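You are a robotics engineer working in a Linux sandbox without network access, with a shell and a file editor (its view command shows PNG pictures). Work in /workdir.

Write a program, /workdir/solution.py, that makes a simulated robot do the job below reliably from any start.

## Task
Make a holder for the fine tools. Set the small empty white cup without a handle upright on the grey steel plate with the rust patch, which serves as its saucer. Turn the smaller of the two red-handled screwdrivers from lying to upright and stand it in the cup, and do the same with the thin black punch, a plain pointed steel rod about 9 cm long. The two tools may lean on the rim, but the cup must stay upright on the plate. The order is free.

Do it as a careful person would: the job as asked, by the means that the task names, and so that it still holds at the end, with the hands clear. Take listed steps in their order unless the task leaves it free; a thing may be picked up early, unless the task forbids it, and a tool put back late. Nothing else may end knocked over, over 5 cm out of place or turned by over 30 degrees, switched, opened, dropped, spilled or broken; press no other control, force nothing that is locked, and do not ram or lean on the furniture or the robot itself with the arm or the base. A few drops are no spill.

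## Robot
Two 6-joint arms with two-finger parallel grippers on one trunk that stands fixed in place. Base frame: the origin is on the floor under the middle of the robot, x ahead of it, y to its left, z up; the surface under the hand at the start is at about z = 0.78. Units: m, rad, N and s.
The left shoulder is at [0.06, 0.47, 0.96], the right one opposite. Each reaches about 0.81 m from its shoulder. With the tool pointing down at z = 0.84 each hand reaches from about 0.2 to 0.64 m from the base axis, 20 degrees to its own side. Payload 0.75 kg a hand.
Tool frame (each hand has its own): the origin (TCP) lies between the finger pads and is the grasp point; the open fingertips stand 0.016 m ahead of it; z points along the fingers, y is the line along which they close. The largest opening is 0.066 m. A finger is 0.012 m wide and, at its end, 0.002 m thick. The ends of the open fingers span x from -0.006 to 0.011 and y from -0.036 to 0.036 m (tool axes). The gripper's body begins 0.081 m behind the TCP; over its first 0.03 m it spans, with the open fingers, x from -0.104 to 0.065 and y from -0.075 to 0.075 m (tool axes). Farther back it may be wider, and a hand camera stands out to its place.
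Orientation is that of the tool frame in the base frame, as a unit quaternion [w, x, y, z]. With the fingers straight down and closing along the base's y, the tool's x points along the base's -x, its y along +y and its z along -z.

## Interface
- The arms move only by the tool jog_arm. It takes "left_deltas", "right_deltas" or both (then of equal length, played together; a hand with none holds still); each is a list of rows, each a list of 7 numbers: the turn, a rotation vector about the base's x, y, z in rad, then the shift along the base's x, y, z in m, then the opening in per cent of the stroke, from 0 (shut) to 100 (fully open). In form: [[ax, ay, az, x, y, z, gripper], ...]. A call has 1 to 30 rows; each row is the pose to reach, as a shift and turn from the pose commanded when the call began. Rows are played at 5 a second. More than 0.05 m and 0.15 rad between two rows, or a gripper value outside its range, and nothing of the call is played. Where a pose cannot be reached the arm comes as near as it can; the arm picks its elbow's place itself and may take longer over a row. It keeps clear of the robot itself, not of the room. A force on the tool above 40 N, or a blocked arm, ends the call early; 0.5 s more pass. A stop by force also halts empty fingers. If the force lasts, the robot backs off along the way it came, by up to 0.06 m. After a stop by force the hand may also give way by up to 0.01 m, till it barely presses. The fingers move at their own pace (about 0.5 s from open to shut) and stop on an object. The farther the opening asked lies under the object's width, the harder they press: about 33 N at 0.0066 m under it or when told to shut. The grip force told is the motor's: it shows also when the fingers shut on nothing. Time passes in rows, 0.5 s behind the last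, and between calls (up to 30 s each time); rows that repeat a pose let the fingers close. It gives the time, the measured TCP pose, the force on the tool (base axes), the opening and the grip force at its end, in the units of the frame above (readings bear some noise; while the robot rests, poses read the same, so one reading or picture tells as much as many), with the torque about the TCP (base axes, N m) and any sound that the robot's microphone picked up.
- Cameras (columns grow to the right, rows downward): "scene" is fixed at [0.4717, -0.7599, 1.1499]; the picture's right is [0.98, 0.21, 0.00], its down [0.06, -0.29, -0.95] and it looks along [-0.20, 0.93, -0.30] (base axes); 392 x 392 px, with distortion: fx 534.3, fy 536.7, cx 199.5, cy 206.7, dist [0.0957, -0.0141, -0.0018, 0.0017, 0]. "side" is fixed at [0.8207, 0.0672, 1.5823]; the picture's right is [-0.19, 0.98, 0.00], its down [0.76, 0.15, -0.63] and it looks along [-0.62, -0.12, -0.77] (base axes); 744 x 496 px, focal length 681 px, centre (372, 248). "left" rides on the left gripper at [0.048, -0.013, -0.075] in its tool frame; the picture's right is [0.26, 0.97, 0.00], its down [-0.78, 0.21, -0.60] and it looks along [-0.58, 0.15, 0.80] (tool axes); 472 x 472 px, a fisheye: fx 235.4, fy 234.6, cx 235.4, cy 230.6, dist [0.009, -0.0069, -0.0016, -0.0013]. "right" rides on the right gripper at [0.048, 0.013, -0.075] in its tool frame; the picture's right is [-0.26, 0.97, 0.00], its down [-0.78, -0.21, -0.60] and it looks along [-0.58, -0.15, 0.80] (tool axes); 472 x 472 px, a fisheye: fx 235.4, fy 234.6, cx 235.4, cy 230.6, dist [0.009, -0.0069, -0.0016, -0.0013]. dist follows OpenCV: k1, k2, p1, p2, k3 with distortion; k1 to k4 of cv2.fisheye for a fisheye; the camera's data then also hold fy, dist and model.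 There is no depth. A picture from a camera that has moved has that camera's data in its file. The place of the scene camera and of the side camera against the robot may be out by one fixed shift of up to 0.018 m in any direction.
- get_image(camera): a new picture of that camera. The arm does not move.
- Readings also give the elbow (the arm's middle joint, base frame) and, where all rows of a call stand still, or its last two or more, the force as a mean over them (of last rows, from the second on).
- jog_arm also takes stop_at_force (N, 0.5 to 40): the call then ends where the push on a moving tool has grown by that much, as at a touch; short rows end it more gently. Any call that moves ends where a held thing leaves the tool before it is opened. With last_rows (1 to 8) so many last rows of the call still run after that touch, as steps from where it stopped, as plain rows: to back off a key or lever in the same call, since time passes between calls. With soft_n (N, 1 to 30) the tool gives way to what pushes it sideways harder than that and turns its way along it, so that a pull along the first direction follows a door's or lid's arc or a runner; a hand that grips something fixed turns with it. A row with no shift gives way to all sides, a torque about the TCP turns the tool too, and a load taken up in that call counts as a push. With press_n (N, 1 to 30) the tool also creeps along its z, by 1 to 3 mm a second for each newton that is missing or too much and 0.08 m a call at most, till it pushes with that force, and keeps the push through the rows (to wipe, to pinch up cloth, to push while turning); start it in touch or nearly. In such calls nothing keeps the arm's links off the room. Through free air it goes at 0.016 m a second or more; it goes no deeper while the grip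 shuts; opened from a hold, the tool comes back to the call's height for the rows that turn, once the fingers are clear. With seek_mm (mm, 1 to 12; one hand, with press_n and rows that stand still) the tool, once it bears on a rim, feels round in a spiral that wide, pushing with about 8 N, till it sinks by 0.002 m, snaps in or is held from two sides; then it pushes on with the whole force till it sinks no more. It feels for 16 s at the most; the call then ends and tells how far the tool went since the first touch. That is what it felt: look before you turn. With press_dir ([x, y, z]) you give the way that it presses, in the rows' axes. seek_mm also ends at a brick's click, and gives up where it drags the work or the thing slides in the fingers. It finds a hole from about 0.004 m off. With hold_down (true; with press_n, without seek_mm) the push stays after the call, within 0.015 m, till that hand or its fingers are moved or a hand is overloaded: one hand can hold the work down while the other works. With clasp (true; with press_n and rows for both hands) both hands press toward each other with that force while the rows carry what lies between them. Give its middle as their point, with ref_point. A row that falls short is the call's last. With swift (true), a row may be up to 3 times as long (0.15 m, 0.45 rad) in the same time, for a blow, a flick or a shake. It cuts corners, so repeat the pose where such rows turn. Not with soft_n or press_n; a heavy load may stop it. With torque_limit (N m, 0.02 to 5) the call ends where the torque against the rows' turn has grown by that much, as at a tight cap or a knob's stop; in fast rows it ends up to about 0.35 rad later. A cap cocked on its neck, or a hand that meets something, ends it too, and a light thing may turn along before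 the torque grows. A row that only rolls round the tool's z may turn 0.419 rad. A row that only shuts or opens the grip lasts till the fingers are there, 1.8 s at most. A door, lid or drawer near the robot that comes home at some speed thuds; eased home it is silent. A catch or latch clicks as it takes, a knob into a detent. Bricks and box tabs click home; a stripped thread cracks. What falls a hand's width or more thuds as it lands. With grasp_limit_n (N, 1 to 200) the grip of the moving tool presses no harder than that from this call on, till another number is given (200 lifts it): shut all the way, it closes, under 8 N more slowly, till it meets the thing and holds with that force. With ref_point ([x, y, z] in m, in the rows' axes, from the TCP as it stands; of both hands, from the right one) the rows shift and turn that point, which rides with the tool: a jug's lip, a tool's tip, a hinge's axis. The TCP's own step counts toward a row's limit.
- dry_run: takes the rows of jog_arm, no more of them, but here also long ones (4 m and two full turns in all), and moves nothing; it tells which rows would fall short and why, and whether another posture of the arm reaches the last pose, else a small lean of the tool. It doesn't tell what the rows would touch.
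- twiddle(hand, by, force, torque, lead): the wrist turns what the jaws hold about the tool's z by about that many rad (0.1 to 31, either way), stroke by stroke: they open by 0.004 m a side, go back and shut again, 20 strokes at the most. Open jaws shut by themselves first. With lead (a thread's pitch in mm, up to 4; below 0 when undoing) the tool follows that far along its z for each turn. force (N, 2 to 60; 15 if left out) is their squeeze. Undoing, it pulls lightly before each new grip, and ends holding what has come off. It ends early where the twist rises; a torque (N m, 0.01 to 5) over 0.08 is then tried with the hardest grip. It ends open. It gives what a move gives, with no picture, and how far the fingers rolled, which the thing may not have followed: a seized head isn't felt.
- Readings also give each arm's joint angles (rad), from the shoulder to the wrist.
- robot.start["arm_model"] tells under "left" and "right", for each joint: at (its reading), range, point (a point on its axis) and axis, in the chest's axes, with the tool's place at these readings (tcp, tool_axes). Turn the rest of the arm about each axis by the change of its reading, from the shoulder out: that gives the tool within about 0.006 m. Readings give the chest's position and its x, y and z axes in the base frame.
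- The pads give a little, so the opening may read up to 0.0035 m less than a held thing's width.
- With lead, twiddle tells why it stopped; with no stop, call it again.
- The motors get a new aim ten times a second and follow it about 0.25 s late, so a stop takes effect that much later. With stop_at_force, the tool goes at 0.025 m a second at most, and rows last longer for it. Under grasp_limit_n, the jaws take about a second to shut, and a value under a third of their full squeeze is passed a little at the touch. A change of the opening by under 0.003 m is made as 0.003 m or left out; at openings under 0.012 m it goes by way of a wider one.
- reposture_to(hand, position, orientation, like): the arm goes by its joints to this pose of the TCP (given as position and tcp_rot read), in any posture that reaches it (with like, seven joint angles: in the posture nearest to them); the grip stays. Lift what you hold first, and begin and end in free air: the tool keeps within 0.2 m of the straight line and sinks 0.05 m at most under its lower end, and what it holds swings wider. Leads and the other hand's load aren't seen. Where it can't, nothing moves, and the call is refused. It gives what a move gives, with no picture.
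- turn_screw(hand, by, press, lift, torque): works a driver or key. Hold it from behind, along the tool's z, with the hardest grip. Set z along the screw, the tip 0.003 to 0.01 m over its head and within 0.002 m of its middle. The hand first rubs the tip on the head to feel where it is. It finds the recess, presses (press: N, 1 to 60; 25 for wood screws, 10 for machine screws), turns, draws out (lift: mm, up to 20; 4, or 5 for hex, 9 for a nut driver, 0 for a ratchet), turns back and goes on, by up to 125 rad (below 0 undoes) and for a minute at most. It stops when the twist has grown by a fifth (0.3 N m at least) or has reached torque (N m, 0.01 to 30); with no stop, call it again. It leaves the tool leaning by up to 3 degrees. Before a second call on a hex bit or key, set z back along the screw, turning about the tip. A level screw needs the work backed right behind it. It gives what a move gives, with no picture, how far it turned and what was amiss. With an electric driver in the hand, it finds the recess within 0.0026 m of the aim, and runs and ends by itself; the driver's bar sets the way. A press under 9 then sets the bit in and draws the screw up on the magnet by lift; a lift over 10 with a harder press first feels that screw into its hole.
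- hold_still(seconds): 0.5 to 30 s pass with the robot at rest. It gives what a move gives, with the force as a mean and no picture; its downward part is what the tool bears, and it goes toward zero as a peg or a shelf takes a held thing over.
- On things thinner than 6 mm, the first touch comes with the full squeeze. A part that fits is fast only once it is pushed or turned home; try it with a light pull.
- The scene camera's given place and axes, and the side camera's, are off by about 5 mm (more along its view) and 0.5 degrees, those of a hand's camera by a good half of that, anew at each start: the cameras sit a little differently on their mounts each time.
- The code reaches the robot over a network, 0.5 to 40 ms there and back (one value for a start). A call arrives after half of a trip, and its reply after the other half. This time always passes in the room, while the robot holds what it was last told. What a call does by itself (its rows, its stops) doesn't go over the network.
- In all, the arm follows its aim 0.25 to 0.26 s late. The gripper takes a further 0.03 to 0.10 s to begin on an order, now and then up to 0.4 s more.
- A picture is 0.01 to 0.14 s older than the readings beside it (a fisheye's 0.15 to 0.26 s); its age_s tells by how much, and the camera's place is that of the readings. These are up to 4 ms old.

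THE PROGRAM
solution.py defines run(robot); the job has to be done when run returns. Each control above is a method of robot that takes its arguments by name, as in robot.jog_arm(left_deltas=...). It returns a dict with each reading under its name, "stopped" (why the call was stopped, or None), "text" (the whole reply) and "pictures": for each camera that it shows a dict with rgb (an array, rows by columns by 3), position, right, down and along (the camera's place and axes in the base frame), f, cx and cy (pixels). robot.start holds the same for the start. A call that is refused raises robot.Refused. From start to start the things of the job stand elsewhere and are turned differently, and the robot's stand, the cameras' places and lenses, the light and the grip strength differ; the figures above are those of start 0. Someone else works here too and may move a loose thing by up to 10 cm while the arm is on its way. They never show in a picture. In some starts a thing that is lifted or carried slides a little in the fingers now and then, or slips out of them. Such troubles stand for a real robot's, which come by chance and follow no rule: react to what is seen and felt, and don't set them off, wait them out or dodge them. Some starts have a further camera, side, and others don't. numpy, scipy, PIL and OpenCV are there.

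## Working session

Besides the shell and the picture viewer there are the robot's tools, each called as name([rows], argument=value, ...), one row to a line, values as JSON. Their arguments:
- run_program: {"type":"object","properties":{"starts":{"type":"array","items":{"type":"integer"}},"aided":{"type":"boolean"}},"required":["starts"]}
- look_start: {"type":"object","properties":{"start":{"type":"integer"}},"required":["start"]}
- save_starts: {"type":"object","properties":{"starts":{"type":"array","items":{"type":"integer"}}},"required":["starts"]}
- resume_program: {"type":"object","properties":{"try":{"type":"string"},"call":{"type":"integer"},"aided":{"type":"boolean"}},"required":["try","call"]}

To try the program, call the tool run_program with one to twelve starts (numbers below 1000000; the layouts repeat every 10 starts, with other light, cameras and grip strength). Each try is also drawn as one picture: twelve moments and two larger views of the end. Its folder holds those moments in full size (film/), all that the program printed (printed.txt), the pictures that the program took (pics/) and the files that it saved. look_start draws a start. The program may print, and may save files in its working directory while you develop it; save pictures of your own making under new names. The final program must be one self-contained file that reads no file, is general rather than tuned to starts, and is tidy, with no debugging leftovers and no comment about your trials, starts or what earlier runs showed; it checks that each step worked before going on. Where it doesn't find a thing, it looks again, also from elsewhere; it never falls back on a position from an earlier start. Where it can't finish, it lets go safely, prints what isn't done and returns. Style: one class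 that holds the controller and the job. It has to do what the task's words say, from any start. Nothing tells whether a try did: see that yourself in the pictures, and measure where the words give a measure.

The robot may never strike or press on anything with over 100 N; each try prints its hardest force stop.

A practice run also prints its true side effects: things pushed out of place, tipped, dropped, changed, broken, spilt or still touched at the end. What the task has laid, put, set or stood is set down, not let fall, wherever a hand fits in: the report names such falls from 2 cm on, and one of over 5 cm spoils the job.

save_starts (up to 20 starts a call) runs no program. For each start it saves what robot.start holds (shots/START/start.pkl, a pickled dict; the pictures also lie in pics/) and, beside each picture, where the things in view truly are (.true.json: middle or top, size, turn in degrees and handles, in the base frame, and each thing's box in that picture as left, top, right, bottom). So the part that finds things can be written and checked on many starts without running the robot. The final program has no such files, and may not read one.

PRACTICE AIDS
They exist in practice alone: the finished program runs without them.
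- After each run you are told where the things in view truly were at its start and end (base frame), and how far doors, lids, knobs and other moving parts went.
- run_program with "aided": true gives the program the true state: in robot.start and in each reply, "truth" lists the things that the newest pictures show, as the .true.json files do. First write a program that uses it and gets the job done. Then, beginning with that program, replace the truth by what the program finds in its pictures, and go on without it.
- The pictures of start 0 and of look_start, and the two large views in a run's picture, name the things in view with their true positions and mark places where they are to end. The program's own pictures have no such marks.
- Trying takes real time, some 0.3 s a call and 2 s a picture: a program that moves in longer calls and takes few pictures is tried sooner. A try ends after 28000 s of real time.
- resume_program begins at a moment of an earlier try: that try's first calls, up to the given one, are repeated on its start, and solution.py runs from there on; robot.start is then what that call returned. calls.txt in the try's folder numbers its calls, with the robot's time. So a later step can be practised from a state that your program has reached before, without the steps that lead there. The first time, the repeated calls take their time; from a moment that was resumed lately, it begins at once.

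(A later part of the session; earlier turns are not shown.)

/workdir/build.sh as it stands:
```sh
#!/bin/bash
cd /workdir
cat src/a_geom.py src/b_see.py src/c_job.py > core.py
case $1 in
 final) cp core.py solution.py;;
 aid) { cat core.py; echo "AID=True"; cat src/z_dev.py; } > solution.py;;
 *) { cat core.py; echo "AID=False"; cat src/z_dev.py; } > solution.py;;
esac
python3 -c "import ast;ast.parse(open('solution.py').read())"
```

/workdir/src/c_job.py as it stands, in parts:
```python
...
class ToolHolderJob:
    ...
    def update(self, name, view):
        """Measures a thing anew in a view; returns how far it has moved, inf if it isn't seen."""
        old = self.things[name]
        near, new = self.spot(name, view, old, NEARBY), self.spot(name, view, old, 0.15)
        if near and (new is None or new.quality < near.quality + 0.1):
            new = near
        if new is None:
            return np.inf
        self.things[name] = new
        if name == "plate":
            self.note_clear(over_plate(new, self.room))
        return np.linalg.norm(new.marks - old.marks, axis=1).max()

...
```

```bash
cd /workdir && sed -n 431,860p src/c_job.py; cat src/z_dev.py
```

```text
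                return used[-1]
            if change < np.inf:
                used = []
        del self.things[name]
        raise RuntimeError(f"no clear view of the {name}")

    # ------------------------------------------------------------------------------ grasping

    def in_base(self, hand, points):
        position, axes = self.pose(hand)
        return position + points @ axes.T

    def approach(self, name, plan, heights, opening):
        """Lowers an open hand over a thing while pictures confirm its place; returns the grasp."""
        for _ in range(5):
            grasp = plan()
            if grasp.cost == np.inf:
                raise RuntimeError(f"no hand can take the {name} as it is placed")
            hand = grasp.hand
            self.make_way_for(hand)
            self.travel(hand, grasp.position + heights[0] * UP, grasp.axes, STROKE)
            change = self.update(name, self.look(hand))
            checked = plan(grasp.choice) if change < 0.012 else None
            if checked and checked.cost < grasp.cost + 3:
                self.opening[hand] = opening
                self.play(hand, [self.aim[hand]] * 2)
                self.move(hand, checked.position + heights[1] * UP, checked.axes, 0.008)
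                change = self.update(name, self.look(hand))
                checked = plan(grasp.choice) if change < 0.006 else None
                if checked and checked.cost < np.inf:
                    self.settle(hand, checked.position + heights[1] * UP, checked.axes)
                    return checked
                self.rise(hand, 0.04)
            if change == np.inf:
                self.locate(name)
        raise RuntimeError(f"the {name} did not stay in view")

    def holds(self, hand, name):
        low, high = GRIP_WIDTH[name]
        return low < self.reading[hand + "_opening"] < high

    def take(self, hand, name):
        """Notes a thing as held, as it was last seen."""
        position, axes = self.pose(hand)
        self.held[hand] = thing_at((self.things[name].marks - position) @ axes, name=name)

    def update_held(self, hand, view):
        """Measures the held thing anew; returns how far it has slid, inf if it isn't made out."""
        held, (position, axes) = self.held[hand], self.pose(hand)
        if not self.holds(hand, held.name):
            raise RuntimeError(f"the {held.name} slipped out of the fingers")
        marks = self.in_base(hand, held.marks)
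        if held.name == "cup":
            found = find_held_cup(view, marks[1])
            found.marks = (found.marks - position) @ axes
        else:
            cup = self.things["cup"]
            found = find_held_tool(view, held, position, axes,
                                   cup if marks[1, 2] < cup.marks[1, 2] else None)
        if found.quality < (0.45 if held.name == "cup" else 0.25):
            return np.inf
        slid, held.marks = np.linalg.norm(found.marks - held.marks, axis=1).max(), found.marks
        return slid

    def let_go(self, hand):
        """Opens the fingers just clear of the held thing and notes where that is."""
        held = self.held.pop(hand)
        self.things[held.name] = thing_at(self.in_base(hand, held.marks), quality=0.0)
        self.grip(hand, clear_opening(held.name))

    # ------------------------------------------------------------------------------- the cup

    def cup_seat(self):
        """Where on the plate the cup's base goes: a little toward the arm with the longer way."""
        plate = self.things["plate"]
        centre = plate.marks[0]
        far = max(SHOULDER.values(), key=lambda shoulder: gap(shoulder, centre))
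        shift = unit(at_height(far - centre, 0)) * np.clip(gap(far, centre) - 0.74, 0, 0.015)
        limit = np.r_[PLATE_SIZE / 2 - CUP_RADIUS - 0.008, 0]
        return centre + plate.axes @ np.clip(shift @ plate.axes, -limit, limit)

    def cup_is_seated(self):
        base, rim = self.things["cup"].marks
        return (over_plate(self.things["plate"], rim, CUP_RADIUS - 0.002)
                and gap(base, rim) < 0.011)

    def plan_cup_grasp(self, choice=None):
        (base, rim), seat, body = self.things["cup"].marks, self.cup_seat(), hand_points(STROKE)
        upright = aligning(UP, rim - base) if gap(base, rim) > 0.006 else np.eye(3)
        position, target = rim - CUP_GRIP_DEPTH * upright[:, 2], seat + (CUP_HEIGHT - CUP_GRIP_DEPTH) * UP
        plans = []
        for hand, tilt, swivel in ([choice] if choice else
                                   product(HANDS, (12, 0, 22, 32, 42), range(-90, 91, 15))):
            axes, seat_axes = [
                hand_axes(bearing(place - SHOULDER[hand]) + np.radians(swivel), np.radians(tilt))
                for place in (base, seat)]
            axes = upright @ axes
            cost = self.strain(hand, (position, axes), (position + 0.06 * UP, axes),
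                               (target, seat_axes), (target + 0.06 * UP, seat_axes))
            if cost < np.inf:
                cost += 0.03 * abs(tilt - 10) + 0.01 * abs(swivel)
                cost += self.crowding(body @ axes.T + position + 0.02 * UP, mind_cup=False)
                cost += sum(3 * ramp(abs((tool.marks[0] - rim) @ axes[:, 1]), 0.01, 0.025)
                            for tool in self.stood.values())
            plans.append(SimpleNamespace(cost=cost, hand=hand, position=position, axes=axes,
                                         seat_axes=seat_axes, choice=(hand, tilt, swivel)))
        return cheapest(plans)

    def cup_pose(self, hand, axes, place):
        """The pose near these axes in which the held cup stands upright on a place."""
        base, rim = self.held[hand].marks
        if gap(axes @ rim, axes @ base) > 0.002:
            axes = aligning(axes @ (rim - base), UP) @ axes
        return place - axes @ base, axes

    def carry_cup(self, hand, axes, place):
        """Brings the held cup, low and slowly, to just over a place."""
        position, axes = self.cup_pose(hand, axes, at_height(place, BENCH_Z + 0.021))
        self.travel(hand, position, axes, step=SLOW)
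        self.settle(hand, position, axes, 0.003)

    def lower_cup(self, hand, axes, place):
        position, axes = self.cup_pose(hand, axes, place)
        self.move(hand, position - 0.002 * UP, axes, 0.003)
        self.let_go(hand)
        self.rise(hand, 0.055, 0.007)

    def set_cup_on_plate(self):
        grasp = self.approach("cup", self.plan_cup_grasp, (0.06, 0.04), STROKE)
        hand, axes = grasp.hand, grasp.axes
        self.move(hand, grasp.position, axes, CREEP)
        self.settle(hand, grasp.position, axes, 0.003)
        if self.update("cup", self.look(hand)) > 0.006:
            raise RuntimeError("the cup is not between the fingers")
        self.grip(hand, 0.0)
        if not self.holds(hand, "cup"):
            raise RuntimeError("the fingers did not close on the cup")
        self.take(hand, "cup")
        origin = self.held[hand].origin = self.things.pop("cup").marks[0]
        self.note_clear(gap(self.room, origin) < CUP_RADIUS + 0.02)
        self.move(hand, grasp.position + (BENCH_Z + 0.021 - origin[2]) * UP, axes, CREEP)
        self.update_held(hand, self.look(hand))
        for _ in range(4):
            self.carry_cup(hand, grasp.seat_axes, self.cup_seat())
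            view = self.look(hand)
            slid, moved = self.update_held(hand, view), self.update("plate", view)
            if moved == np.inf:
                raise RuntimeError("the plate is not under the cup")
            if slid < 0.004 and moved < 0.005:
                return self.lower_cup(hand, grasp.seat_axes, self.cup_seat())
        raise RuntimeError("the cup did not come to rest over the plate")

    # ----------------------------------------------------------------------------- the tools

    def plan_tool_grasp(self, name, choice=None):
        """A pinch near the butt, best with the tip on the camera's side, so it can point down."""
        (butt, tip), kind = self.things[name].marks, TOOLS[name]
        body, way, plans = hand_points(clear_opening(name)), unit(tip - butt), []
        pinch = butt + kind.grip_in * way
        for hand, sense, lean in [choice] if choice else product(HANDS, (1, -1), kind.leans):
            axes = hand_axes(bearing(-sense * way), -np.radians(lean))
            position = at_height(pinch - FINGERTIP * axes[:, 2],
                                 pinch[2] - kind.radius - (body @ axes[2]).min())
            cost = self.strain(hand, (position, axes), (position + 0.05 * UP, axes))
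            if cost < np.inf:
                stand = self.plan_stand(hand, name, (np.array([butt, tip]) - position) @ axes)
                cost += self.crowding(body @ axes.T + position) + 0.7 * kind.leans.index(lean)
                cost += min(stand.cost, 25)
            plans.append(SimpleNamespace(cost=cost, hand=hand, position=position, axes=axes,
                                         choice=(hand, sense, lean)))
        return cheapest(plans)

    def plan_stand(self, hand, name, marks, swivels=range(-75, 76, 15)):
        """The pose in which a tool, held with these marks, stands in the cup clear of the other."""
        rim, radius = self.things["cup"].marks[1], TOOLS[name].radius
        body, way = hand_points(clear_opening(name)), unit(marks[1] - marks[0])
        feet = rim - (CUP_HEIGHT - CUP_FLOOR - 0.002) * UP + np.concatenate(
            [r * level(np.arange(0, 2 * np.pi, np.pi / 8)) for r in (0, 0.005, 0.01, 0.014)])
        best = SimpleNamespace(cost=np.inf)
        for swivel, lean in product(swivels, (10, 4, -4, -10)):
            heading = bearing(rim - SHOULDER[hand]) + np.radians(swivel)
            axes = hand_axes(heading, np.arctan2(way[0], way[2]) - np.radians(lean))
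            shafts = feet[:, None] - np.linspace(0, CUP_HEIGHT, 8)[:, None] * (axes @ way)
            room = CUP_BORE - gap(shafts, rim).max(1)
            for other, tool in self.stood.items():
                ends = tool.marks * [1, 1, 0]
                room = np.minimum(room, 0.004 + segment_distance(feet * [1, 1, 0], *ends))
                room = np.minimum(room, segment_distance(shafts, *tool.marks).min(1)
                                  - TOOLS[other].radius)
            merit = np.minimum(room - radius, 0.010) - 0.1 * gap(feet, rim)
            position = feet[merit.argmax()] - axes @ marks[1]
            cost = self.strain(hand, (position, axes), (position + (CUP_HEIGHT + 0.012) * UP, axes))
            if cost < best.cost:
                points = body @ axes.T + position
                cost += self.crowding(points, mind_cup=False) + 0.05 * (10 - lean)
                cost += 500 * (0.010 - merit.max())
                cost += sum(4 * ramp(gap(points, tool.marks[0]).min(), 0.018, 0.008)
                            for tool in self.stood.values())
                if cost < best.cost:
                    best = SimpleNamespace(cost=cost, position=position, axes=axes, swivel=swivel)
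        return best

    def touch_down(self, hand, position, axes):
        """Lowers the fingertips till the bench holds them back, then takes the load off them."""
        self.move(hand, position + 0.006 * UP, axes, CREEP)
        self.settle(hand, position + 0.006 * UP, axes)
        sag, over = self.sag[hand].copy(), self.joints(hand)
        for depth in (0.002, 0.0045, 0.007):
            self.move(hand, position - depth * UP, axes, 0.003)
            self.sag[hand] = sag.copy()
            if self.pose(hand)[0][2] > position[2] - depth + 0.002:
                break
        q = self.joints(hand)
        self.play(hand, [q + sag + 0.7 * np.sign(over - q) * JOINT_FRICTION] * 2)

    def pick_tool(self, name):
        """Takes a lying tool by its butt, lifts it and returns the hand."""
        if name not in self.things or self.things[name].quality == 0:
            self.locate(name)
        self.offered.discard(name)
        grasp = self.approach(name, lambda choice=None: self.plan_tool_grasp(name, choice),
                              (0.05, 0.016), clear_opening(name))
        hand = grasp.hand
        self.touch_down(hand, grasp.position, grasp.axes)
        self.grip(hand, 0.0)
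        if not self.holds(hand, name) or self.update(name, self.look(hand)) > 0.009:
            self.grip(hand, clear_opening(name))
            raise RuntimeError(f"the fingers did not close on the butt of the {name}")
        self.take(hand, name)
        self.rise(hand, 0.035, 0.007)
        return hand

    def free_place(self, name):
        """The middle of a free stretch of mat that both arms reach."""
        places, free = bench_grid(ROOM_CELL, BENCH_Z), self.seen_mat.copy()
        for other, thing in self.things.items():
            if other != name:
                free &= gap(places, thing.marks.mean(0)) > (0.045 if other in TOOLS else 0.07)
        room = ROOM_CELL * cv2.distanceTransform(free.astype(np.uint8), cv2.DIST_L2, 5)
        merit = np.minimum(room, 0.06) - 0.1 * gap(places, (self.bench_front + 0.08, 0.03, 0))
        return places[np.unravel_index(merit.argmax(), merit.shape)]

    def lay_down(self, hand):
        """Lays the held tool on free mat, handy for the arm nearer the cup.

        The hand comes down on an arc round the tip's place: however the tool has swung, its tip
        lands there and it is turned flat."""
        held = self.held[hand]
        place, length = self.free_place(held.name), np.linalg.norm(held.marks[1] - PINCH)
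        cup = self.things["cup"].marks[0] if "cup" in self.things else place + level(0.0)
        handy = unit(at_height(min(SHOULDER.values(), key=lambda at: gap(at, cup)) - place, 0))
        way = unit(held.marks[1] - held.marks[0])
        lean = np.clip(np.arctan2(way[2], way[0]), 0, 0.35)
        body, options = hand_points(clear_opening(held.name)), []
        for heading in np.radians(np.arange(0, 360, 15)):
            axes, flat = hand_axes(heading, -lean), -level(heading)
            tip = at_height(place + length / 2 * flat - axes @ PINCH,
                            BENCH_Z - (body @ axes[2]).min())
            arc = [tip + length * (np.sin(slope) * UP - np.cos(slope) * flat)
                   for slope in np.linspace(1.4, 0, 15)]
            cost = self.strain(hand, (arc[0], axes), (arc[-1], axes)) - 2 * handy @ flat
            cost += sum(self.crowding(body @ axes.T + position) for position in arc[::7]) / 2
            options.append(SimpleNamespace(cost=cost, arc=arc, axes=axes))
        plan = cheapest(options)
        self.make_way_for(hand)
        self.travel(hand, plan.arc[0], plan.axes)
        path = [self.solve(hand, position, plan.axes, slack=0.1) for position in plan.arc[1:]]
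        self.follow(hand, [q for q in path if q is not None])
        self.let_go(hand)
        self.things[held.name] = thing_at([place + end * length * plan.axes[:, 0]
                                           for end in (-0.5, 0.5)], quality=0.0)
        self.offered.discard(held.name)
        self.rise(hand, 0.05)

    def watch(self, hand, stand, used):
        """Brings the other hand to where it sees the cup and the tool over it from the side."""
        rim, watcher = self.things["cup"].marks[1], OTHER[hand]
        busy = KDTree(np.concatenate([
            self.arm_points(hand, stand.position + height * UP, stand.axes)
            for height in (0.0, 0.05, 0.11)]))
        tool = rim + np.linspace(0.02, 0.09, 8)[:, None] * UP

        def penalty(camera, position, axes):
            room = busy.query(self.arm_points(watcher, position, axes))[0].min()
            behind = hit_level(camera, tool - camera, BENCH_Z)
            cells = np.round((behind - self.room[0, 0, 0])[:, :2] / ROOM_CELL).astype(int)
            on_mat = self.seen_mat[tuple(np.clip(cells, 0, np.array(self.seen_mat.shape) - 1).T)]
            return ((np.inf if room < 0.035 else 6 * ramp(room, 0.065, 0.035)) - 2 * on_mat.mean()
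                    - 6 * abs(unit(at_height(camera - rim, 0)) @ stand.axes[:, 1])
                    + sum(8 * ramp(np.linalg.norm(camera - view.position), 0.1, 0) for view in used))

        pose = self.vantage(watcher, rim + 0.03 * UP, (-0.25, 0, 1), (30, 20, 40, 50),
                            (0.22, 0.25, 0.28, 0.32), penalty)
        if pose.cost == np.inf:
            raise RuntimeError(f"the {watcher} hand gets no view of the cup")
        self.travel(watcher, pose.position, pose.axes, STROKE)

    def hover(self, hand, name, swivels=range(-75, 76, 15)):
        """Holds the tool upright over the cup; returns the pose in which it will stand there."""
        stand = self.plan_stand(hand, name, self.held[hand].marks, swivels)
        if stand.cost > 25:
            raise RuntimeError(f"the {hand} hand can't stand the {name} as it holds it")
        above = stand.position + (CUP_HEIGHT + (0.026 if self.stood else 0.012)) * UP
        self.offered.add(name)
        self.travel(hand, above, stand.axes)
        self.settle(hand, above, stand.axes)
        return stand

    def aim_at_cup(self, hand, name):
        """Corrects the hover by side views till they confirm both cup and tool."""
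        stand, used = self.hover(hand, name), []
        self.watch(hand, stand, used)
        for _ in range(6):
            self.look(hand)
            view = self.look(OTHER[hand])
            slid, moved = self.update_held(hand, view), self.update("cup", view)
            if moved < np.inf and not self.cup_is_seated():
                raise RuntimeError("the cup is not where it was on the plate")
            change = max(slid, moved)
            if change < 0.004:
                return stand
            if change < 0.015:
                stand = self.hover(hand, name, [stand.swivel])
                continue
            self.make_way_for(hand)
            if change < np.inf:
                stand = self.hover(hand, name)
            elif len(used) < 2:
                used.append(view)
            else:
                break
            self.watch(hand, stand, used)
        raise RuntimeError(f"the {name} was not seen at rest over the cup")

    def stand_tool(self, name):
        hand = self.pick_tool(name)
        stand = self.aim_at_cup(hand, name)
        for height in (CUP_HEIGHT - 0.02, 0.0):
            self.move(hand, stand.position + height * UP, stand.axes, CREEP)
            view = self.look(OTHER[hand])
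            if self.update("cup", view) > 0.008 or self.update_held(hand, view) == np.inf:
                raise RuntimeError(f"the {name} was not seen to go into the cup")
            tip, (base, rim) = self.in_base(hand, self.held[hand].marks[1]), self.things["cup"].marks
            if gap(tip, rim) > CUP_BORE or tip[2] > base[2] + CUP_FLOOR + height + 0.012:
                raise RuntimeError(f"the {name} did not go into the cup")
        self.let_go(hand)
        self.move(hand, stand.position + 0.02 * UP - 0.03 * stand.axes[:, 2], stand.axes, CREEP)
        self.rise(hand, 0.035)

    # ------------------------------------------------------------------------------- the job

    def inspect(self):
        """Finds out from close by where cup and plate are and which tools stand in the cup."""
        views = [self.locate("cup")]
        sightings, self.stood = [(views[0], self.things["cup"])], {}
        if "plate" not in self.things or self.update("plate", views[0]) > 0.01:
            self.locate("plate")
        while len(self.stood) < len(self.offered) and len(views) < 3:
            views.append(self.look_down_at(self.things["cup"].marks[1], used=views))
            if self.update("cup", views[-1]) > 0.01:
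                raise RuntimeError("the cup did not stay in its place")
            sightings.append((views[-1], self.things["cup"]))
            tools = {name: find_standing_tool(sightings, name) for name in self.offered}
            self.stood = {name: tool for name, tool in tools.items() if tool.quality > 0.35}

    def steps_left(self):
        seated = {"cup", "plate"} <= set(self.things) and self.cup_is_seated()
        return ["cup"] * (not seated) + [name for name in TOOLS if name not in self.stood]

    def free_hands(self):
        """After a failed step: lifts the hands clear and sets down what is still held."""
        for hand in HANDS:
            held = self.held.get(hand)
            if held and not self.holds(hand, held.name):
                self.let_go(hand)
            elif not held and self.opening[hand] == 0:
                self.grip(hand, min(self.reading[hand + "_opening"] + 0.014, STROKE))
            height = self.pose(hand)[0][2]
            if hand not in self.held and height < 0.91:
                self.rise(hand, 0.06)
            elif held and held.name in self.offered and height < 0.97:
                self.rise(hand, 0.98 - height)
            if hand in self.adrift:
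                self.regain(hand)
        for hand, held in list(self.held.items()):
            if held.name == "cup":
                axes = self.pose(hand)[1]
                self.carry_cup(hand, axes, held.origin)
                self.lower_cup(hand, axes, held.origin)
            else:
                self.lay_down(hand)

    def attempt(self, step, *args):
        """Runs a step and tells whether it went through."""
        try:
            step(*args)
            return True
        except RuntimeError as trouble:
            print(f"{step.__name__}: {trouble}")
            return False

    def run(self):
        tries, todo = dict.fromkeys(("cup", "inspect", *TOOLS), 0), ["cup", *TOOLS]
        surveyed = any(self.attempt(self.survey) for _ in range(3))
        while surveyed and tries["inspect"] < 3:
            if not any(self.attempt(self.free_hands) for _ in range(3)):
                break
            if not self.attempt(self.inspect):
                tries["inspect"] += 1
                continue
            todo = self.steps_left()
            doable = [name for name in (["cup"] if "cup" in todo else todo) if tries[name] < TRIES]
            if not doable:
                break
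            tries[doable[0]] += 1
            if doable[0] == "cup":
                self.attempt(self.set_cup_on_plate)
            else:
                self.attempt(self.stand_tool, doable[0])
        for hand in HANDS:
            self.attempt(self.park, hand)
        for name in todo:
            print("Not done: the", name, "is not", "on the plate." if name == "cup" else "in the cup.")
        if not todo:
            print("Done: the cup is on the plate and both tools stand in it.")


def run(robot):
    ToolHolderJob(robot).run()


# ======== development only
import pickle as _pk, traceback as _tb, time as _tm, builtins as _bi
_LOG=[]
def dbg(*a): _LOG.append(' '.join(str(np.round(x,4)) if isinstance(x,(np.ndarray,float)) else str(x) for x in a))
def print(*a): dbg('>>>',*a); _bi.print(' '.join(map(str,a))[:80])
class _Rec:
    def __init__(s,r): s.r=r; s.start=r.start; s.Refused=r.Refused; s.calls=[]; s.truth={}; s.note(r.start)
    def note(s,o):
        for t in o.get('truth',[]): s.truth[t['name']]=t
    def __getattr__(s,n):
        f=getattr(s.r,n)
        def g(**k):
            o=f(**k); s.note(o); s.calls.append((n,k,o))
            x=[l for l in o['text'].split('\n') if not l.startswith(('left_','right_','chest','t:','stops so far')) and 'joints allow' not in l]
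            if n!='get_image' and (x or o.get('stopped')): dbg('  !!',len(s.calls),n,x)
            return o
        return g
_JOB=[]
def _n(): return len(_JOB[0].robot.calls)
def _wrap(name,show=None):
    f=getattr(ToolHolderJob,name)
    def g(self,*a,**k):
        r=f(self,*a,**k)
        dbg(len(self.robot.calls),name,*show(self,a,r))
        return r
    g.__name__=name
    setattr(ToolHolderJob,name,g)
def _wrapf(name):
    f=globals()[name]
    def g(*a,**k):
        r=f(*a,**k)
        dbg('     ',name,[x for x in a if isinstance(x,(str,float))],r and (round(float(r.quality),2),r.marks.round(4).tolist()))
        return r
    globals()[name]=g
for _f in('find_cup','find_held_cup','find_plate','find_lying_tool','find_held_tool','find_standing_tool'): _wrapf(_f)
def _err(s,a,r):
    p,R=s.pose(a[0]); return [a[0],a[1].round(3),'err',((p-a[1])*1000).round(1),np.degrees(turn_between(a[2],R)).round(1),'F',s.reading[a[0]+'_contact_force'],'t',s.reading['t']]
for _f in('move','travel','touch_down'): _wrap(_f,_err)
_NM={'cup':'soap cup','plate':'steel plate','punch':'centre punch','screwdriver':'small screwdriver'}
_wrap('grip',lambda s,a,r:[a,r,s.reading[a[0]+'_grip_force']])
_wrap('look',lambda s,a,r:[a,'ties',len(s.ties),'dz',round(s.calibration[-1]*1000,1),'op',s.reading[a[0]+'_opening']])
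_wrap('approach',lambda s,a,r:[a[0],r.choice,float(r.cost)])
_wrap('update',lambda s,a,r:[a[0],float(r),'truth',s.robot.truth.get(_NM[a[0]],{}).get('centre')])
def _held(s,a,r):
    h=s.held[a[0]]; t=s.robot.truth.get(_NM[h.name],{}).get('centre'); m=s.in_base(a[0],h.marks).mean(0)
    return [h.name,float(r),'mid',m,'truth',t,'d',t and (1000*(np.array(t)-m)).round(1)]
_wrap('update_held',_held)
_wrap('aim_at_cup',lambda s,a,r:[a,float(r.cost),'foot',s.in_base(a[0],s.held[a[0]].marks)[1]-s.things['cup'].marks[1]])
_wrap('regain',lambda s,a,r:[a,s.adrift,(s.joints(a[0])-s.aim[a[0]]).round(3)])
_wrap('hover',lambda s,a,r:[a,r.swivel,float(r.cost),'tilt',float(np.degrees(np.arccos(-r.axes[2,2])).round())])
_wrap('inspect',lambda s,a,r:[s.steps_left()])
_wrap('survey',lambda s,a,r:[len(s.ties),s.bench_front,np.degrees(s.offsets('left')).round(1),np.degrees(s.offsets('right')).round(1),{k:(v.marks.mean(0).round(3).tolist(),round(float(v.quality),2)) for k,v in s.things.items()}])
def run(robot):
    r=_Rec(robot); job=None; t0=_tm.process_time()
    try:
        job=ToolHolderJob(r); _JOB[:]=[job]; job.run()
    except Exception: dbg(_tb.format_exc()); _bi.print(_tb.format_exc()[-150:])
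    dbg('cpu',_tm.process_time()-t0)
    open('dbg.txt','w').write('\n'.join(_LOG)+'\n')
    _pk.dump((robot.start,r.calls,job.calibration),open('rec.pkl','wb'))
```

```bash
cd /workdir && sed -i 's/new.quality < near.quality + 0.1)/new.quality < near.quality + 0.05)/' src/c_job.py && ./build.sh dev && cat har.py && cat t16.py
```

```text
import pickle,numpy as np,cv2,glob,time,os
from core import *
from mont import mont
np.set_printoptions(precision=4,suppress=True,linewidth=200)
NAMES={'cup':'soap cup','plate':'steel plate','punch':'centre punch','screwdriver':'small screwdriver'}
def views(run,only=None):
    st,calls,cal=pickle.load(open(f'runs/{run}/rec.pkl','rb'))
    rd=st; out=[]; tr={t['name']:t for t in st.get('truth',[])}
    for i,(n,k,o) in enumerate(calls,1):
        for t in o.get('truth',[]): tr[t['name']]=t
        if n=='jog_arm': rd=o
        if n!='get_image' or k['camera'] not in HANDS or (only and i not in only): continue
        v=make_view(o['pictures'][k['camera']],k['camera'],rd)
        v.position,v.axes=camera_pose(v,cal); v.call=i; v.run=run
        v.truth={a:tr[b] for a,b in NAMES.items() if b in tr}; v.shown={a for a,b in NAMES.items() if b in [t['name'] for t in o.get('truth',[])]}
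        p,R=corrected(v.hand,v.q,hand_errors(cal,v.hand)[0],*forward(v.hand,v.q)); v.tcp=p-cal[-1]*UP; v.tool=R
        out.append(v)
    return out
def draw(v,pts,col=(0,255,255),im=None,sc=1):
    if im is None:
        im=np.ascontiguousarray(v.rgb[...,::-1])
        if sc!=1: im=cv2.resize(im,None,fx=sc,fy=sc,interpolation=cv2.INTER_CUBIC)
    for u in to_pixels(v,np.reshape(pts,(-1,3))): cv2.circle(im,tuple(np.round((u+0.5)*sc-0.5).astype(int)),0 if sc==1 else 1,col,-1)
    return im

def front(run):
    return float([l for l in open(f'runs/{run}/dbg.txt') if ' survey ' in l][0].split()[3])+0.003
# true/false qualities of lying tools over all views before they are taken; false = best fit with the true one hidden
from har import *
import sys
from multiprocessing import Pool
def one(run):
    out=[]
    V=[v for v in views(run) if v.call<=18]
    for v in V:
        for name in TOOLS:
            if name not in v.truth: continue
            tr=np.array(v.truth[name]['centre'])
            f=find_lying_tool(v,name,None,0.0,[],None)
            if f is None: continue
            ok=gap(f.marks.mean(0),tr)<0.02
            out.append((name,ok,f.quality,run,v.call,f.marks.mean(0)[:2].round(2).tolist()))
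            if ok:
                f=find_lying_tool(v,name,None,0.0,[tube(f.marks,0.012)],None)
                if f: out.append((name,False,f.quality,run,v.call,f.marks.mean(0)[:2].round(2).tolist()))
    return out
if __name__=='__main__':
    cv2.setNumThreads(1)
    R=sum(Pool(2).map(one,[r for r in sorted(os.listdir('runs')) if r.startswith(tuple(sys.argv[1:]))]),[])
    for name in TOOLS:
        T=np.array([r[2] for r in R if r[0]==name and r[1]]); F=sorted([r for r in R if r[0]==name and not r[1]],key=lambda r:-r[2])
        print(name,'true n',len(T),np.percentile(T,[5,25,50,75,95]).round(2)); print('  false',[(round(float(r[2]),2),r[3][-7:],r[4],r[5]) for r in F[:7]])
```

run_program(starts=[0,6,8,12], aided=true)

```text
start 0: the program ran to its end; ended at 1165 s after 491 calls; force stops 0; side effects: none; picture: runs/008_start0/film.png
truly, at the start (base frame, m): soap cup middle [0.462, -0.246, 0.815], turned 119.0 degrees; steel plate middle [0.465, -0.08, 0.784], turned -90.0 degrees; small screwdriver middle [0.389, 0.256, 0.786], turned -128.0 degrees; centre punch middle [0.355, -0.034, 0.783], turned 145.0 degrees; tailstock handwheel middle [0.376, 0.312, 0.883], turned to -0.0 degrees (shut 0.0, open 360.0); drill lever middle [0.686, -0.395, 1.043], turned to -0.0 degrees (shut 0.0, open 72.0); large screwdriver middle [0.394, 0.193, 0.792], turned -112.0 degrees; emery stick middle [0.541, -0.355, 0.785], turned 85.0 degrees; drill switch middle [0.689, -0.35, 0.972], turned to 0.0 degrees (shut 0.0, open 24.0); t-handle key middle [0.445, 0.135, 0.784], turned -35.0 degrees; drill quill middle [0.72, -0.35, 0.948], slid to -0.0 (shut 0.0, open 0.036); hand file middle [0.588, -0.364, 0.791], turned 94.0 degrees; black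 lever middle [0.455, 0.202, 0.787], turned -162.0 degrees; socket screw middle [0.439, 0.214, 0.783], turned 71.0 degrees; feed handwheel middle [0.312, 0.33, 0.815], turned to 0.0 degrees (shut 0.0, open 360.0); wooden mallet middle [0.49, 0.096, 0.811], turned -90.0 degrees
truly, at the end (base frame, m): soap cup middle [0.464, -0.077, 0.823], turned 134.0 degrees; steel plate middle [0.465, -0.08, 0.784], turned -90.0 degrees; small screwdriver middle [0.342, -0.07, 0.786], turned 90.0 degrees; centre punch middle [0.341, 0.023, 0.783], turned -140.0 degrees; tailstock handwheel middle [0.376, 0.312, 0.883], turned to -0.0 degrees (shut 0.0, open 360.0); cross slide middle [0.322, 0.443, 0.849], slid to -0.0 (shut -0.022, open 0.009); first chuck jaw middle [0.384, 0.53, 0.898], slid to 0.0 (shut 0.0, open 0.004); swarf tangle middle [0.33, 0.398, 0.829], turned -90.0 degrees; lathe chuck middle [0.376, 0.545, 0.885], turned to 0.0 degrees (shut 0.0, open 360.0); cross slide handwheel middle [0.234, 0.453, 0.827], turned to -0.0 degrees (shut 0.0, open 360.0); lathe carriage middle [0.316, 0.453, 0.825], slid to 0.0 (shut -0.066, open 0.018); feed handwheel middle [0.312, 0.33, 0.815], turned to 0.0 degrees (shut 0.0, open 360.0); barrel plug middle [0.485, 0.407, 0.785], turned -46.0 degrees; large screwdriver middle [0.394, 0.193, 0.792], turned -112.0 degrees; wedge clamp middle [0.5, 0.5, 0.783], turned -90.0 degrees; spare motor middle [0.542, 0.251, 0.828], turned -118.0 degrees
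truly, parts that move: tailstock handwheel turns from 0 (shut) to 360 (open) degrees: -0 at the start, -0 to -0 on the way, -0 at the end; drill lever turns from 0 (shut) to 72 (open) degrees: -0 at the start, -0 to -0 on the way, -0 at the end; drill switch turns from 0 (shut) to 24 (open) degrees: 0 at the start, 0 to 0 on the way, 0 at the end; drill quill slides from 0 (shut) to 36 (open) mm: -0 at the start, -0 to -0 on the way, -0 at the end; feed handwheel turns from 0 (shut) to 360 (open) degrees: 0 at the start, 0 to 0 on the way, 0 at the end; motor shaft turns from 0 (shut) to 360 (open) degrees: -0 at the start, -0 to -0 on the way, -0 at the end; cross slide slides from -22 (shut) to 9 (open) mm: -0 at the start, -0 to -0 on the way, -0 at the end; first chuck jaw slides from 0 (shut) to 4 (open) mm: 0 at the start, 0 to 0 on the way, 0 at the end
stand_tool: the right arm stopped in row 6 (right hand): the held thing left the
stand_tool: the right arm stopped in row 8 (right hand): the held thing left the
stand_tool: the left arm stopped in row 6 (left hand): the held thing left the t
stand_tool: the punch was not seen at rest over the cup
stand_tool: the punch was not seen to go into the cup
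stand_tool: the left arm stopped in row 7 (left hand): the held thing left the t
stand_tool: the screwdriver was not seen to go into the cup
stand_tool: the screwdriver was not seen to go into the cup
stand_tool: the screwdriver was not seen to go into the cup
stand_tool: the screwdriver was not seen to go into the cup
stand_tool: the screwdriver was not seen to go into the cup
stand_tool: the screwdriver was not seen to go into the cup
Not done: the punch is not in the cup.
Not done: the screwdriver is not in the cup.

start 6: the program ran to its end; ended at 289 s after 131 calls; force stops 0; side effects: none; picture: runs/008_start6/film.png
truly, at the start (base frame, m): soap cup middle [0.338, -0.336, 0.815], turned 101.0 degrees; steel plate middle [0.355, -0.186, 0.784], turned -130.0 degrees; small screwdriver middle [0.389, 0.206, 0.786], turned -128.0 degrees; centre punch middle [0.293, 0.114, 0.783], turned 115.0 degrees; large screwdriver middle [0.394, 0.143, 0.792], turned -112.0 degrees; tailstock handwheel middle [0.376, 0.262, 0.883], turned to -0.0 degrees (shut 0.0, open 360.0); t-handle key middle [0.445, 0.085, 0.784], turned -35.0 degrees; wooden mallet middle [0.49, 0.046, 0.811], turned -90.0 degrees; black lever middle [0.455, 0.152, 0.787], turned -162.0 degrees; motor shaft middle [0.515, 0.164, 0.8], turned to -0.0 degrees (shut 0.0, open 360.0); sheet offcut middle [0.546, 0.005, 0.781], turned -90.0 degrees; spare motor middle [0.542, 0.201, 0.828], turned -118.0 degrees; feed handwheel middle [0.312, 0.28, 0.815], turned to 0.0 degrees (shut 0.0, open 360.0); tailstock quill middle [0.376, 0.332, 0.885], slid to 0.0 (shut -0.008, open 0.014); spacer tube middle [0.576, 0.002, 0.787], turned -117.0 degrees; drill lever middle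 [0.686, -0.445, 1.043], turned to -0.0 degrees (shut 0.0, open 72.0)
truly, at the end (base frame, m): soap cup middle [0.354, -0.185, 0.823], turned 119.0 degrees; steel plate middle [0.355, -0.186, 0.784], turned -130.0 degrees; small screwdriver middle [0.358, -0.182, 0.831], turned -50.0 degrees; centre punch middle [0.342, -0.191, 0.834], turned -143.0 degrees; half-turned bar middle [0.376, 0.427, 0.885], turned 86.0 degrees; first chuck jaw middle [0.384, 0.48, 0.898], slid to 0.0 (shut 0.0, open 0.004); live centre middle [0.376, 0.356, 0.885], turned to 0.0 degrees (shut 0.0, open 360.0); second chuck jaw middle [0.36, 0.48, 0.885], slid to 0.0 (shut 0.0, open 0.004); tailstock quill middle [0.376, 0.332, 0.885], slid to 0.0 (shut -0.008, open 0.014); lathe chuck middle [0.376, 0.495, 0.885], turned to 0.0 degrees (shut 0.0, open 360.0); cross slide middle [0.322, 0.393, 0.849], slid to -0.0 (shut -0.022, open 0.009); chuck ring middle [0.376, 0.505, 0.885], turned to 2.0 degrees (shut 0.0, open 170.0); cross slide handwheel middle [0.234, 0.403, 0.827], turned to -0.0 degrees (shut 0.0, open 360.0); tailstock handwheel middle [0.376, 0.262, 0.883], turned to -0.0 degrees (shut 0.0, open 360.0); lathe carriage middle [0.316, 0.403, 0.825], slid to 0.0 (shut -0.066, open 0.018); swarf ball middle [0.356, 0.35, 0.837], turned -90.0 degrees
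truly, parts that move: tailstock handwheel turns from 0 (shut) to 360 (open) degrees: -0 at the start, -0 to -0 on the way, -0 at the end; motor shaft turns from 0 (shut) to 360 (open) degrees: -0 at the start, -0 to -0 on the way, -0 at the end; feed handwheel turns from 0 (shut) to 360 (open) degrees: 0 at the start, 0 to 0 on the way, 0 at the end; tailstock quill slides from -8 (shut) to 14 (open) mm: 0 at the start, 0 to 0 on the way, 0 at the end; drill lever turns from 0 (shut) to 72 (open) degrees: -0 at the start, -0 to -0 on the way, -0 at the end; live centre turns from 0 (shut) to 360 (open) degrees: 0 at the start, 0 to 0 on the way, 0 at the end; cross slide slides from -22 (shut) to 9 (open) mm: -0 at the start, -0 to -0 on the way, -0 at the end; first chuck jaw slides from 0 (shut) to 4 (open) mm: 0 at the start, 0 to 0 on the way, 0 at the end
stand_tool: no clear view of the punch
Done: the cup is on the plate and both tools stand in it.

start 8: the program ran to its end; ended at 650 s after 276 calls; force stops 0; side effects: none; picture: runs/008_start8/film.png
truly, at the start (base frame, m): soap cup middle [0.34, -0.296, 0.815], turned 162.0 degrees; steel plate middle [0.397, -0.176, 0.784], turned 82.0 degrees; small screwdriver middle [0.389, 0.206, 0.786], turned -128.0 degrees; centre punch middle [0.317, -0.003, 0.783], turned -17.0 degrees; large screwdriver middle [0.394, 0.143, 0.792], turned -112.0 degrees; t-handle key middle [0.445, 0.085, 0.784], turned -35.0 degrees; tailstock handwheel middle [0.376, 0.262, 0.883], turned to -0.0 degrees (shut 0.0, open 360.0); wooden mallet middle [0.49, 0.046, 0.811], turned -90.0 degrees; black lever middle [0.455, 0.152, 0.787], turned -162.0 degrees; motor shaft middle [0.515, 0.164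, 0.8], turned to -0.0 degrees (shut 0.0, open 360.0); sheet offcut middle [0.546, 0.005, 0.781], turned -90.0 degrees; spare motor middle [0.542, 0.201, 0.828], turned -118.0 degrees; spacer tube middle [0.576, 0.002, 0.787], turned -117.0 degrees; feed handwheel middle [0.312, 0.28, 0.815], turned to 0.0 degrees (shut 0.0, open 360.0); ball-peen hammer middle [0.616, 0.012, 0.791], turned -124.0 degrees; live centre middle [0.376, 0.356, 0.885], turned to 0.0 degrees (shut 0.0, open 360.0)
truly, at the end (base frame, m): soap cup middle [0.397, -0.175, 0.823], turned 171.0 degrees; steel plate middle [0.397, -0.176, 0.784], turned 82.0 degrees; small screwdriver middle [0.391, -0.167, 0.834], turned 134.0 degrees; centre punch middle [0.339, 0.022, 0.783], turned 164.0 degrees; half-turned bar middle [0.376, 0.427, 0.885], turned 86.0 degrees; live centre middle [0.376, 0.356, 0.885], turned to 0.0 degrees (shut 0.0, open 360.0); first chuck jaw middle [0.384, 0.48, 0.898], slid to 0.0 (shut 0.0, open 0.004); cross slide middle [0.322, 0.393, 0.849], slid to -0.0 (shut -0.022, open 0.009); lathe chuck middle [0.376, 0.495, 0.885], turned to 0.0 degrees (shut 0.0, open 360.0); cross slide handwheel middle [0.234, 0.403, 0.827], turned to -0.0 degrees (shut 0.0, open 360.0); lathe carriage middle [0.316, 0.403, 0.825], slid to 0.0 (shut -0.066, open 0.018); tailstock handwheel middle [0.376, 0.262, 0.883], turned to -0.0 degrees (shut 0.0, open 360.0); paper strip middle [0.29, 0.414, 0.788], its own corners [[0.283, 0.528, 0.788], [0.283, 0.301, 0.788], [0.296, 0.301, 0.788], [0.296, 0.528, 0.788]], 100% lying open; feed handwheel middle [0.312, 0.28, 0.815], turned to 0.0 degrees (shut 0.0, open 360.0); cord switch middle [0.26, 0.569, 0.795], turned -139.0 degrees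; barrel plug middle [0.485, 0.357, 0.785], turned -46.0 degrees
truly, parts that move: tailstock handwheel turns from 0 (shut) to 360 (open) degrees: -0 at the start, -0 to -0 on the way, -0 at the end; motor shaft turns from 0 (shut) to 360 (open) degrees: -0 at the start, -0 to -0 on the way, -0 at the end; feed handwheel turns from 0 (shut) to 360 (open) degrees: 0 at the start, 0 to 0 on the way, 0 at the end; live centre turns from 0 (shut) to 360 (open) degrees: 0 at the start, 0 to 0 on the way, 0 at the end; cross slide slides from -22 (shut) to 9 (open) mm: -0 at the start, -0 to -0 on the way, -0 at the end; first chuck jaw slides from 0 (shut) to 4 (open) mm: 0 at the start, 0 to 0 on the way, 0 at the end; second chuck jaw slides from 0 (shut) to 4 (open) mm: 0 at the start, 0 to 0 on the way, 0 at the end; lathe chuck turns from 0 (shut) to 360 (open) degrees: 0 at the start, 0 to 0 on the way, 0 at the end
stand_tool: the punch was not seen at rest over the cup
stand_tool: the punch was not seen at rest over the cup
stand_tool: the right arm stopped in row 6 (right hand): the held thing left the
stand_tool: the punch was not seen at rest over the cup
stand_tool: the punch was not seen at rest over the cup
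stand_tool: the punch was not seen at rest over the cup
Not done: the punch is not in the cup.

start 12: the program ran to its end; ended at 303 s after 137 calls; force stops 0; side effects: centre punch is still touched; picture: runs/008_start12/film.png
truly, at the start (base frame, m): soap cup middle [0.385, -0.104, 0.815], turned 24.0 degrees; steel plate middle [0.512, -0.092, 0.784], turned -81.0 degrees; small screwdriver middle [0.439, 0.256, 0.786], turned -128.0 degrees; centre punch middle [0.332, 0.008, 0.783], turned -108.0 degrees; tailstock handwheel middle [0.426, 0.312, 0.883], turned to -0.0 degrees (shut 0.0, open 360.0); large screwdriver middle [0.444, 0.193, 0.792], turned -112.0 degrees; tailstock quill middle [0.426, 0.382, 0.885], slid to 0.0 (shut -0.008, open 0.014); feed handwheel middle [0.362, 0.33, 0.815], turned to 0.0 degrees (shut 0.0, open 360.0); live centre middle [0.426, 0.406, 0.885], turned to 0.0 degrees (shut 0.0, open 360.0); swarf tangle middle [0.38, 0.398, 0.829], turned -90.0 degrees; black lever middle [0.505, 0.202, 0.787], turned -162.0 degrees; swarf ball middle [0.406, 0.4, 0.837], turned -90.0 degrees; t-handle key middle [0.495, 0.135, 0.784], turned -35.0 degrees; cross slide middle [0.372, 0.443, 0.849], slid to -0.0 (shut -0.022, open 0.009); wooden mallet middle [0.54, 0.096, 0.811], turned -90.0 degrees; motor shaft middle [0.565, 0.214, 0.8], turned to -0.0 degrees (shut 0.0, open 360.0)
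truly, at the end (base frame, m): soap cup middle [0.514, -0.092, 0.823], turned 15.0 degrees; steel plate middle [0.512, -0.092, 0.784], turned -81.0 degrees; small screwdriver middle [0.439, 0.256, 0.786], turned -128.0 degrees; centre punch middle [0.236, -0.416, 1.085], turned 20.0 degrees; live centre middle [0.426, 0.406, 0.885], turned to 0.0 degrees (shut 0.0, open 360.0); tailstock quill middle [0.426, 0.382, 0.885], slid to 0.0 (shut -0.008, open 0.014); cross slide middle [0.372, 0.443, 0.849], slid to -0.0 (shut -0.022, open 0.009); half-turned bar middle [0.426, 0.477, 0.885], turned 86.0 degrees; cross slide handwheel middle [0.284, 0.453, 0.827], turned to -0.0 degrees (shut 0.0, open 360.0); tailstock handwheel middle [0.426, 0.312, 0.883], turned to -0.0 degrees (shut 0.0, open 360.0); second chuck jaw middle [0.41, 0.53, 0.885], slid to 0.0 (shut 0.0, open 0.004); first chuck jaw middle [0.434, 0.53, 0.898], slid to 0.0 (shut 0.0, open 0.004); swarf tangle middle [0.38, 0.398, 0.829], turned -90.0 degrees; swarf ball middle [0.406, 0.4, 0.837], turned -90.0 degrees; lathe carriage middle [0.366, 0.453, 0.825], slid to 0.0 (shut -0.066, open 0.018); lathe chuck middle [0.426, 0.545, 0.885], turned to 0.0 degrees (shut 0.0, open 360.0)
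truly, parts that move: tailstock handwheel turns from 0 (shut) to 360 (open) degrees: -0 at the start, -0 to -0 on the way, -0 at the end; tailstock quill slides from -8 (shut) to 14 (open) mm: 0 at the start, 0 to 0 on the way, 0 at the end; feed handwheel turns from 0 (shut) to 360 (open) degrees: 0 at the start, 0 to 0 on the way, 0 at the end; live centre turns from 0 (shut) to 360 (open) degrees: 0 at the start, 0 to 0 on the way, 0 at the end; cross slide slides from -22 (shut) to 9 (open) mm: -0 at the start, -0 to -0 on the way, -0 at the end; motor shaft turns from 0 (shut) to 360 (open) degrees: -0 at the start, -0 to -0 on the way, -0 at the end; lathe carriage slides from -66 (shut) to 18 (open) mm: 0 at the start, 0 to 0 on the way, 0 at the end; first chuck jaw slides from 0 (shut) to 4 (open) mm: 0 at the start, 0 to 0 on the way, 0 at the end
stand_tool: the right hand can't stand the punch as it holds it
stand_tool: the punch was not seen at rest over the cup
free_hands: the right arm has no way to [0.376 0.03  0.876]
free_hands: the right arm has no way to [0.376 0.03  0.876]
free_hands: the right arm has no way to [0.376 0.03  0.876]
Not done: the punch is not in the cup.
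Not done: the screwdriver is not in the cup.
```

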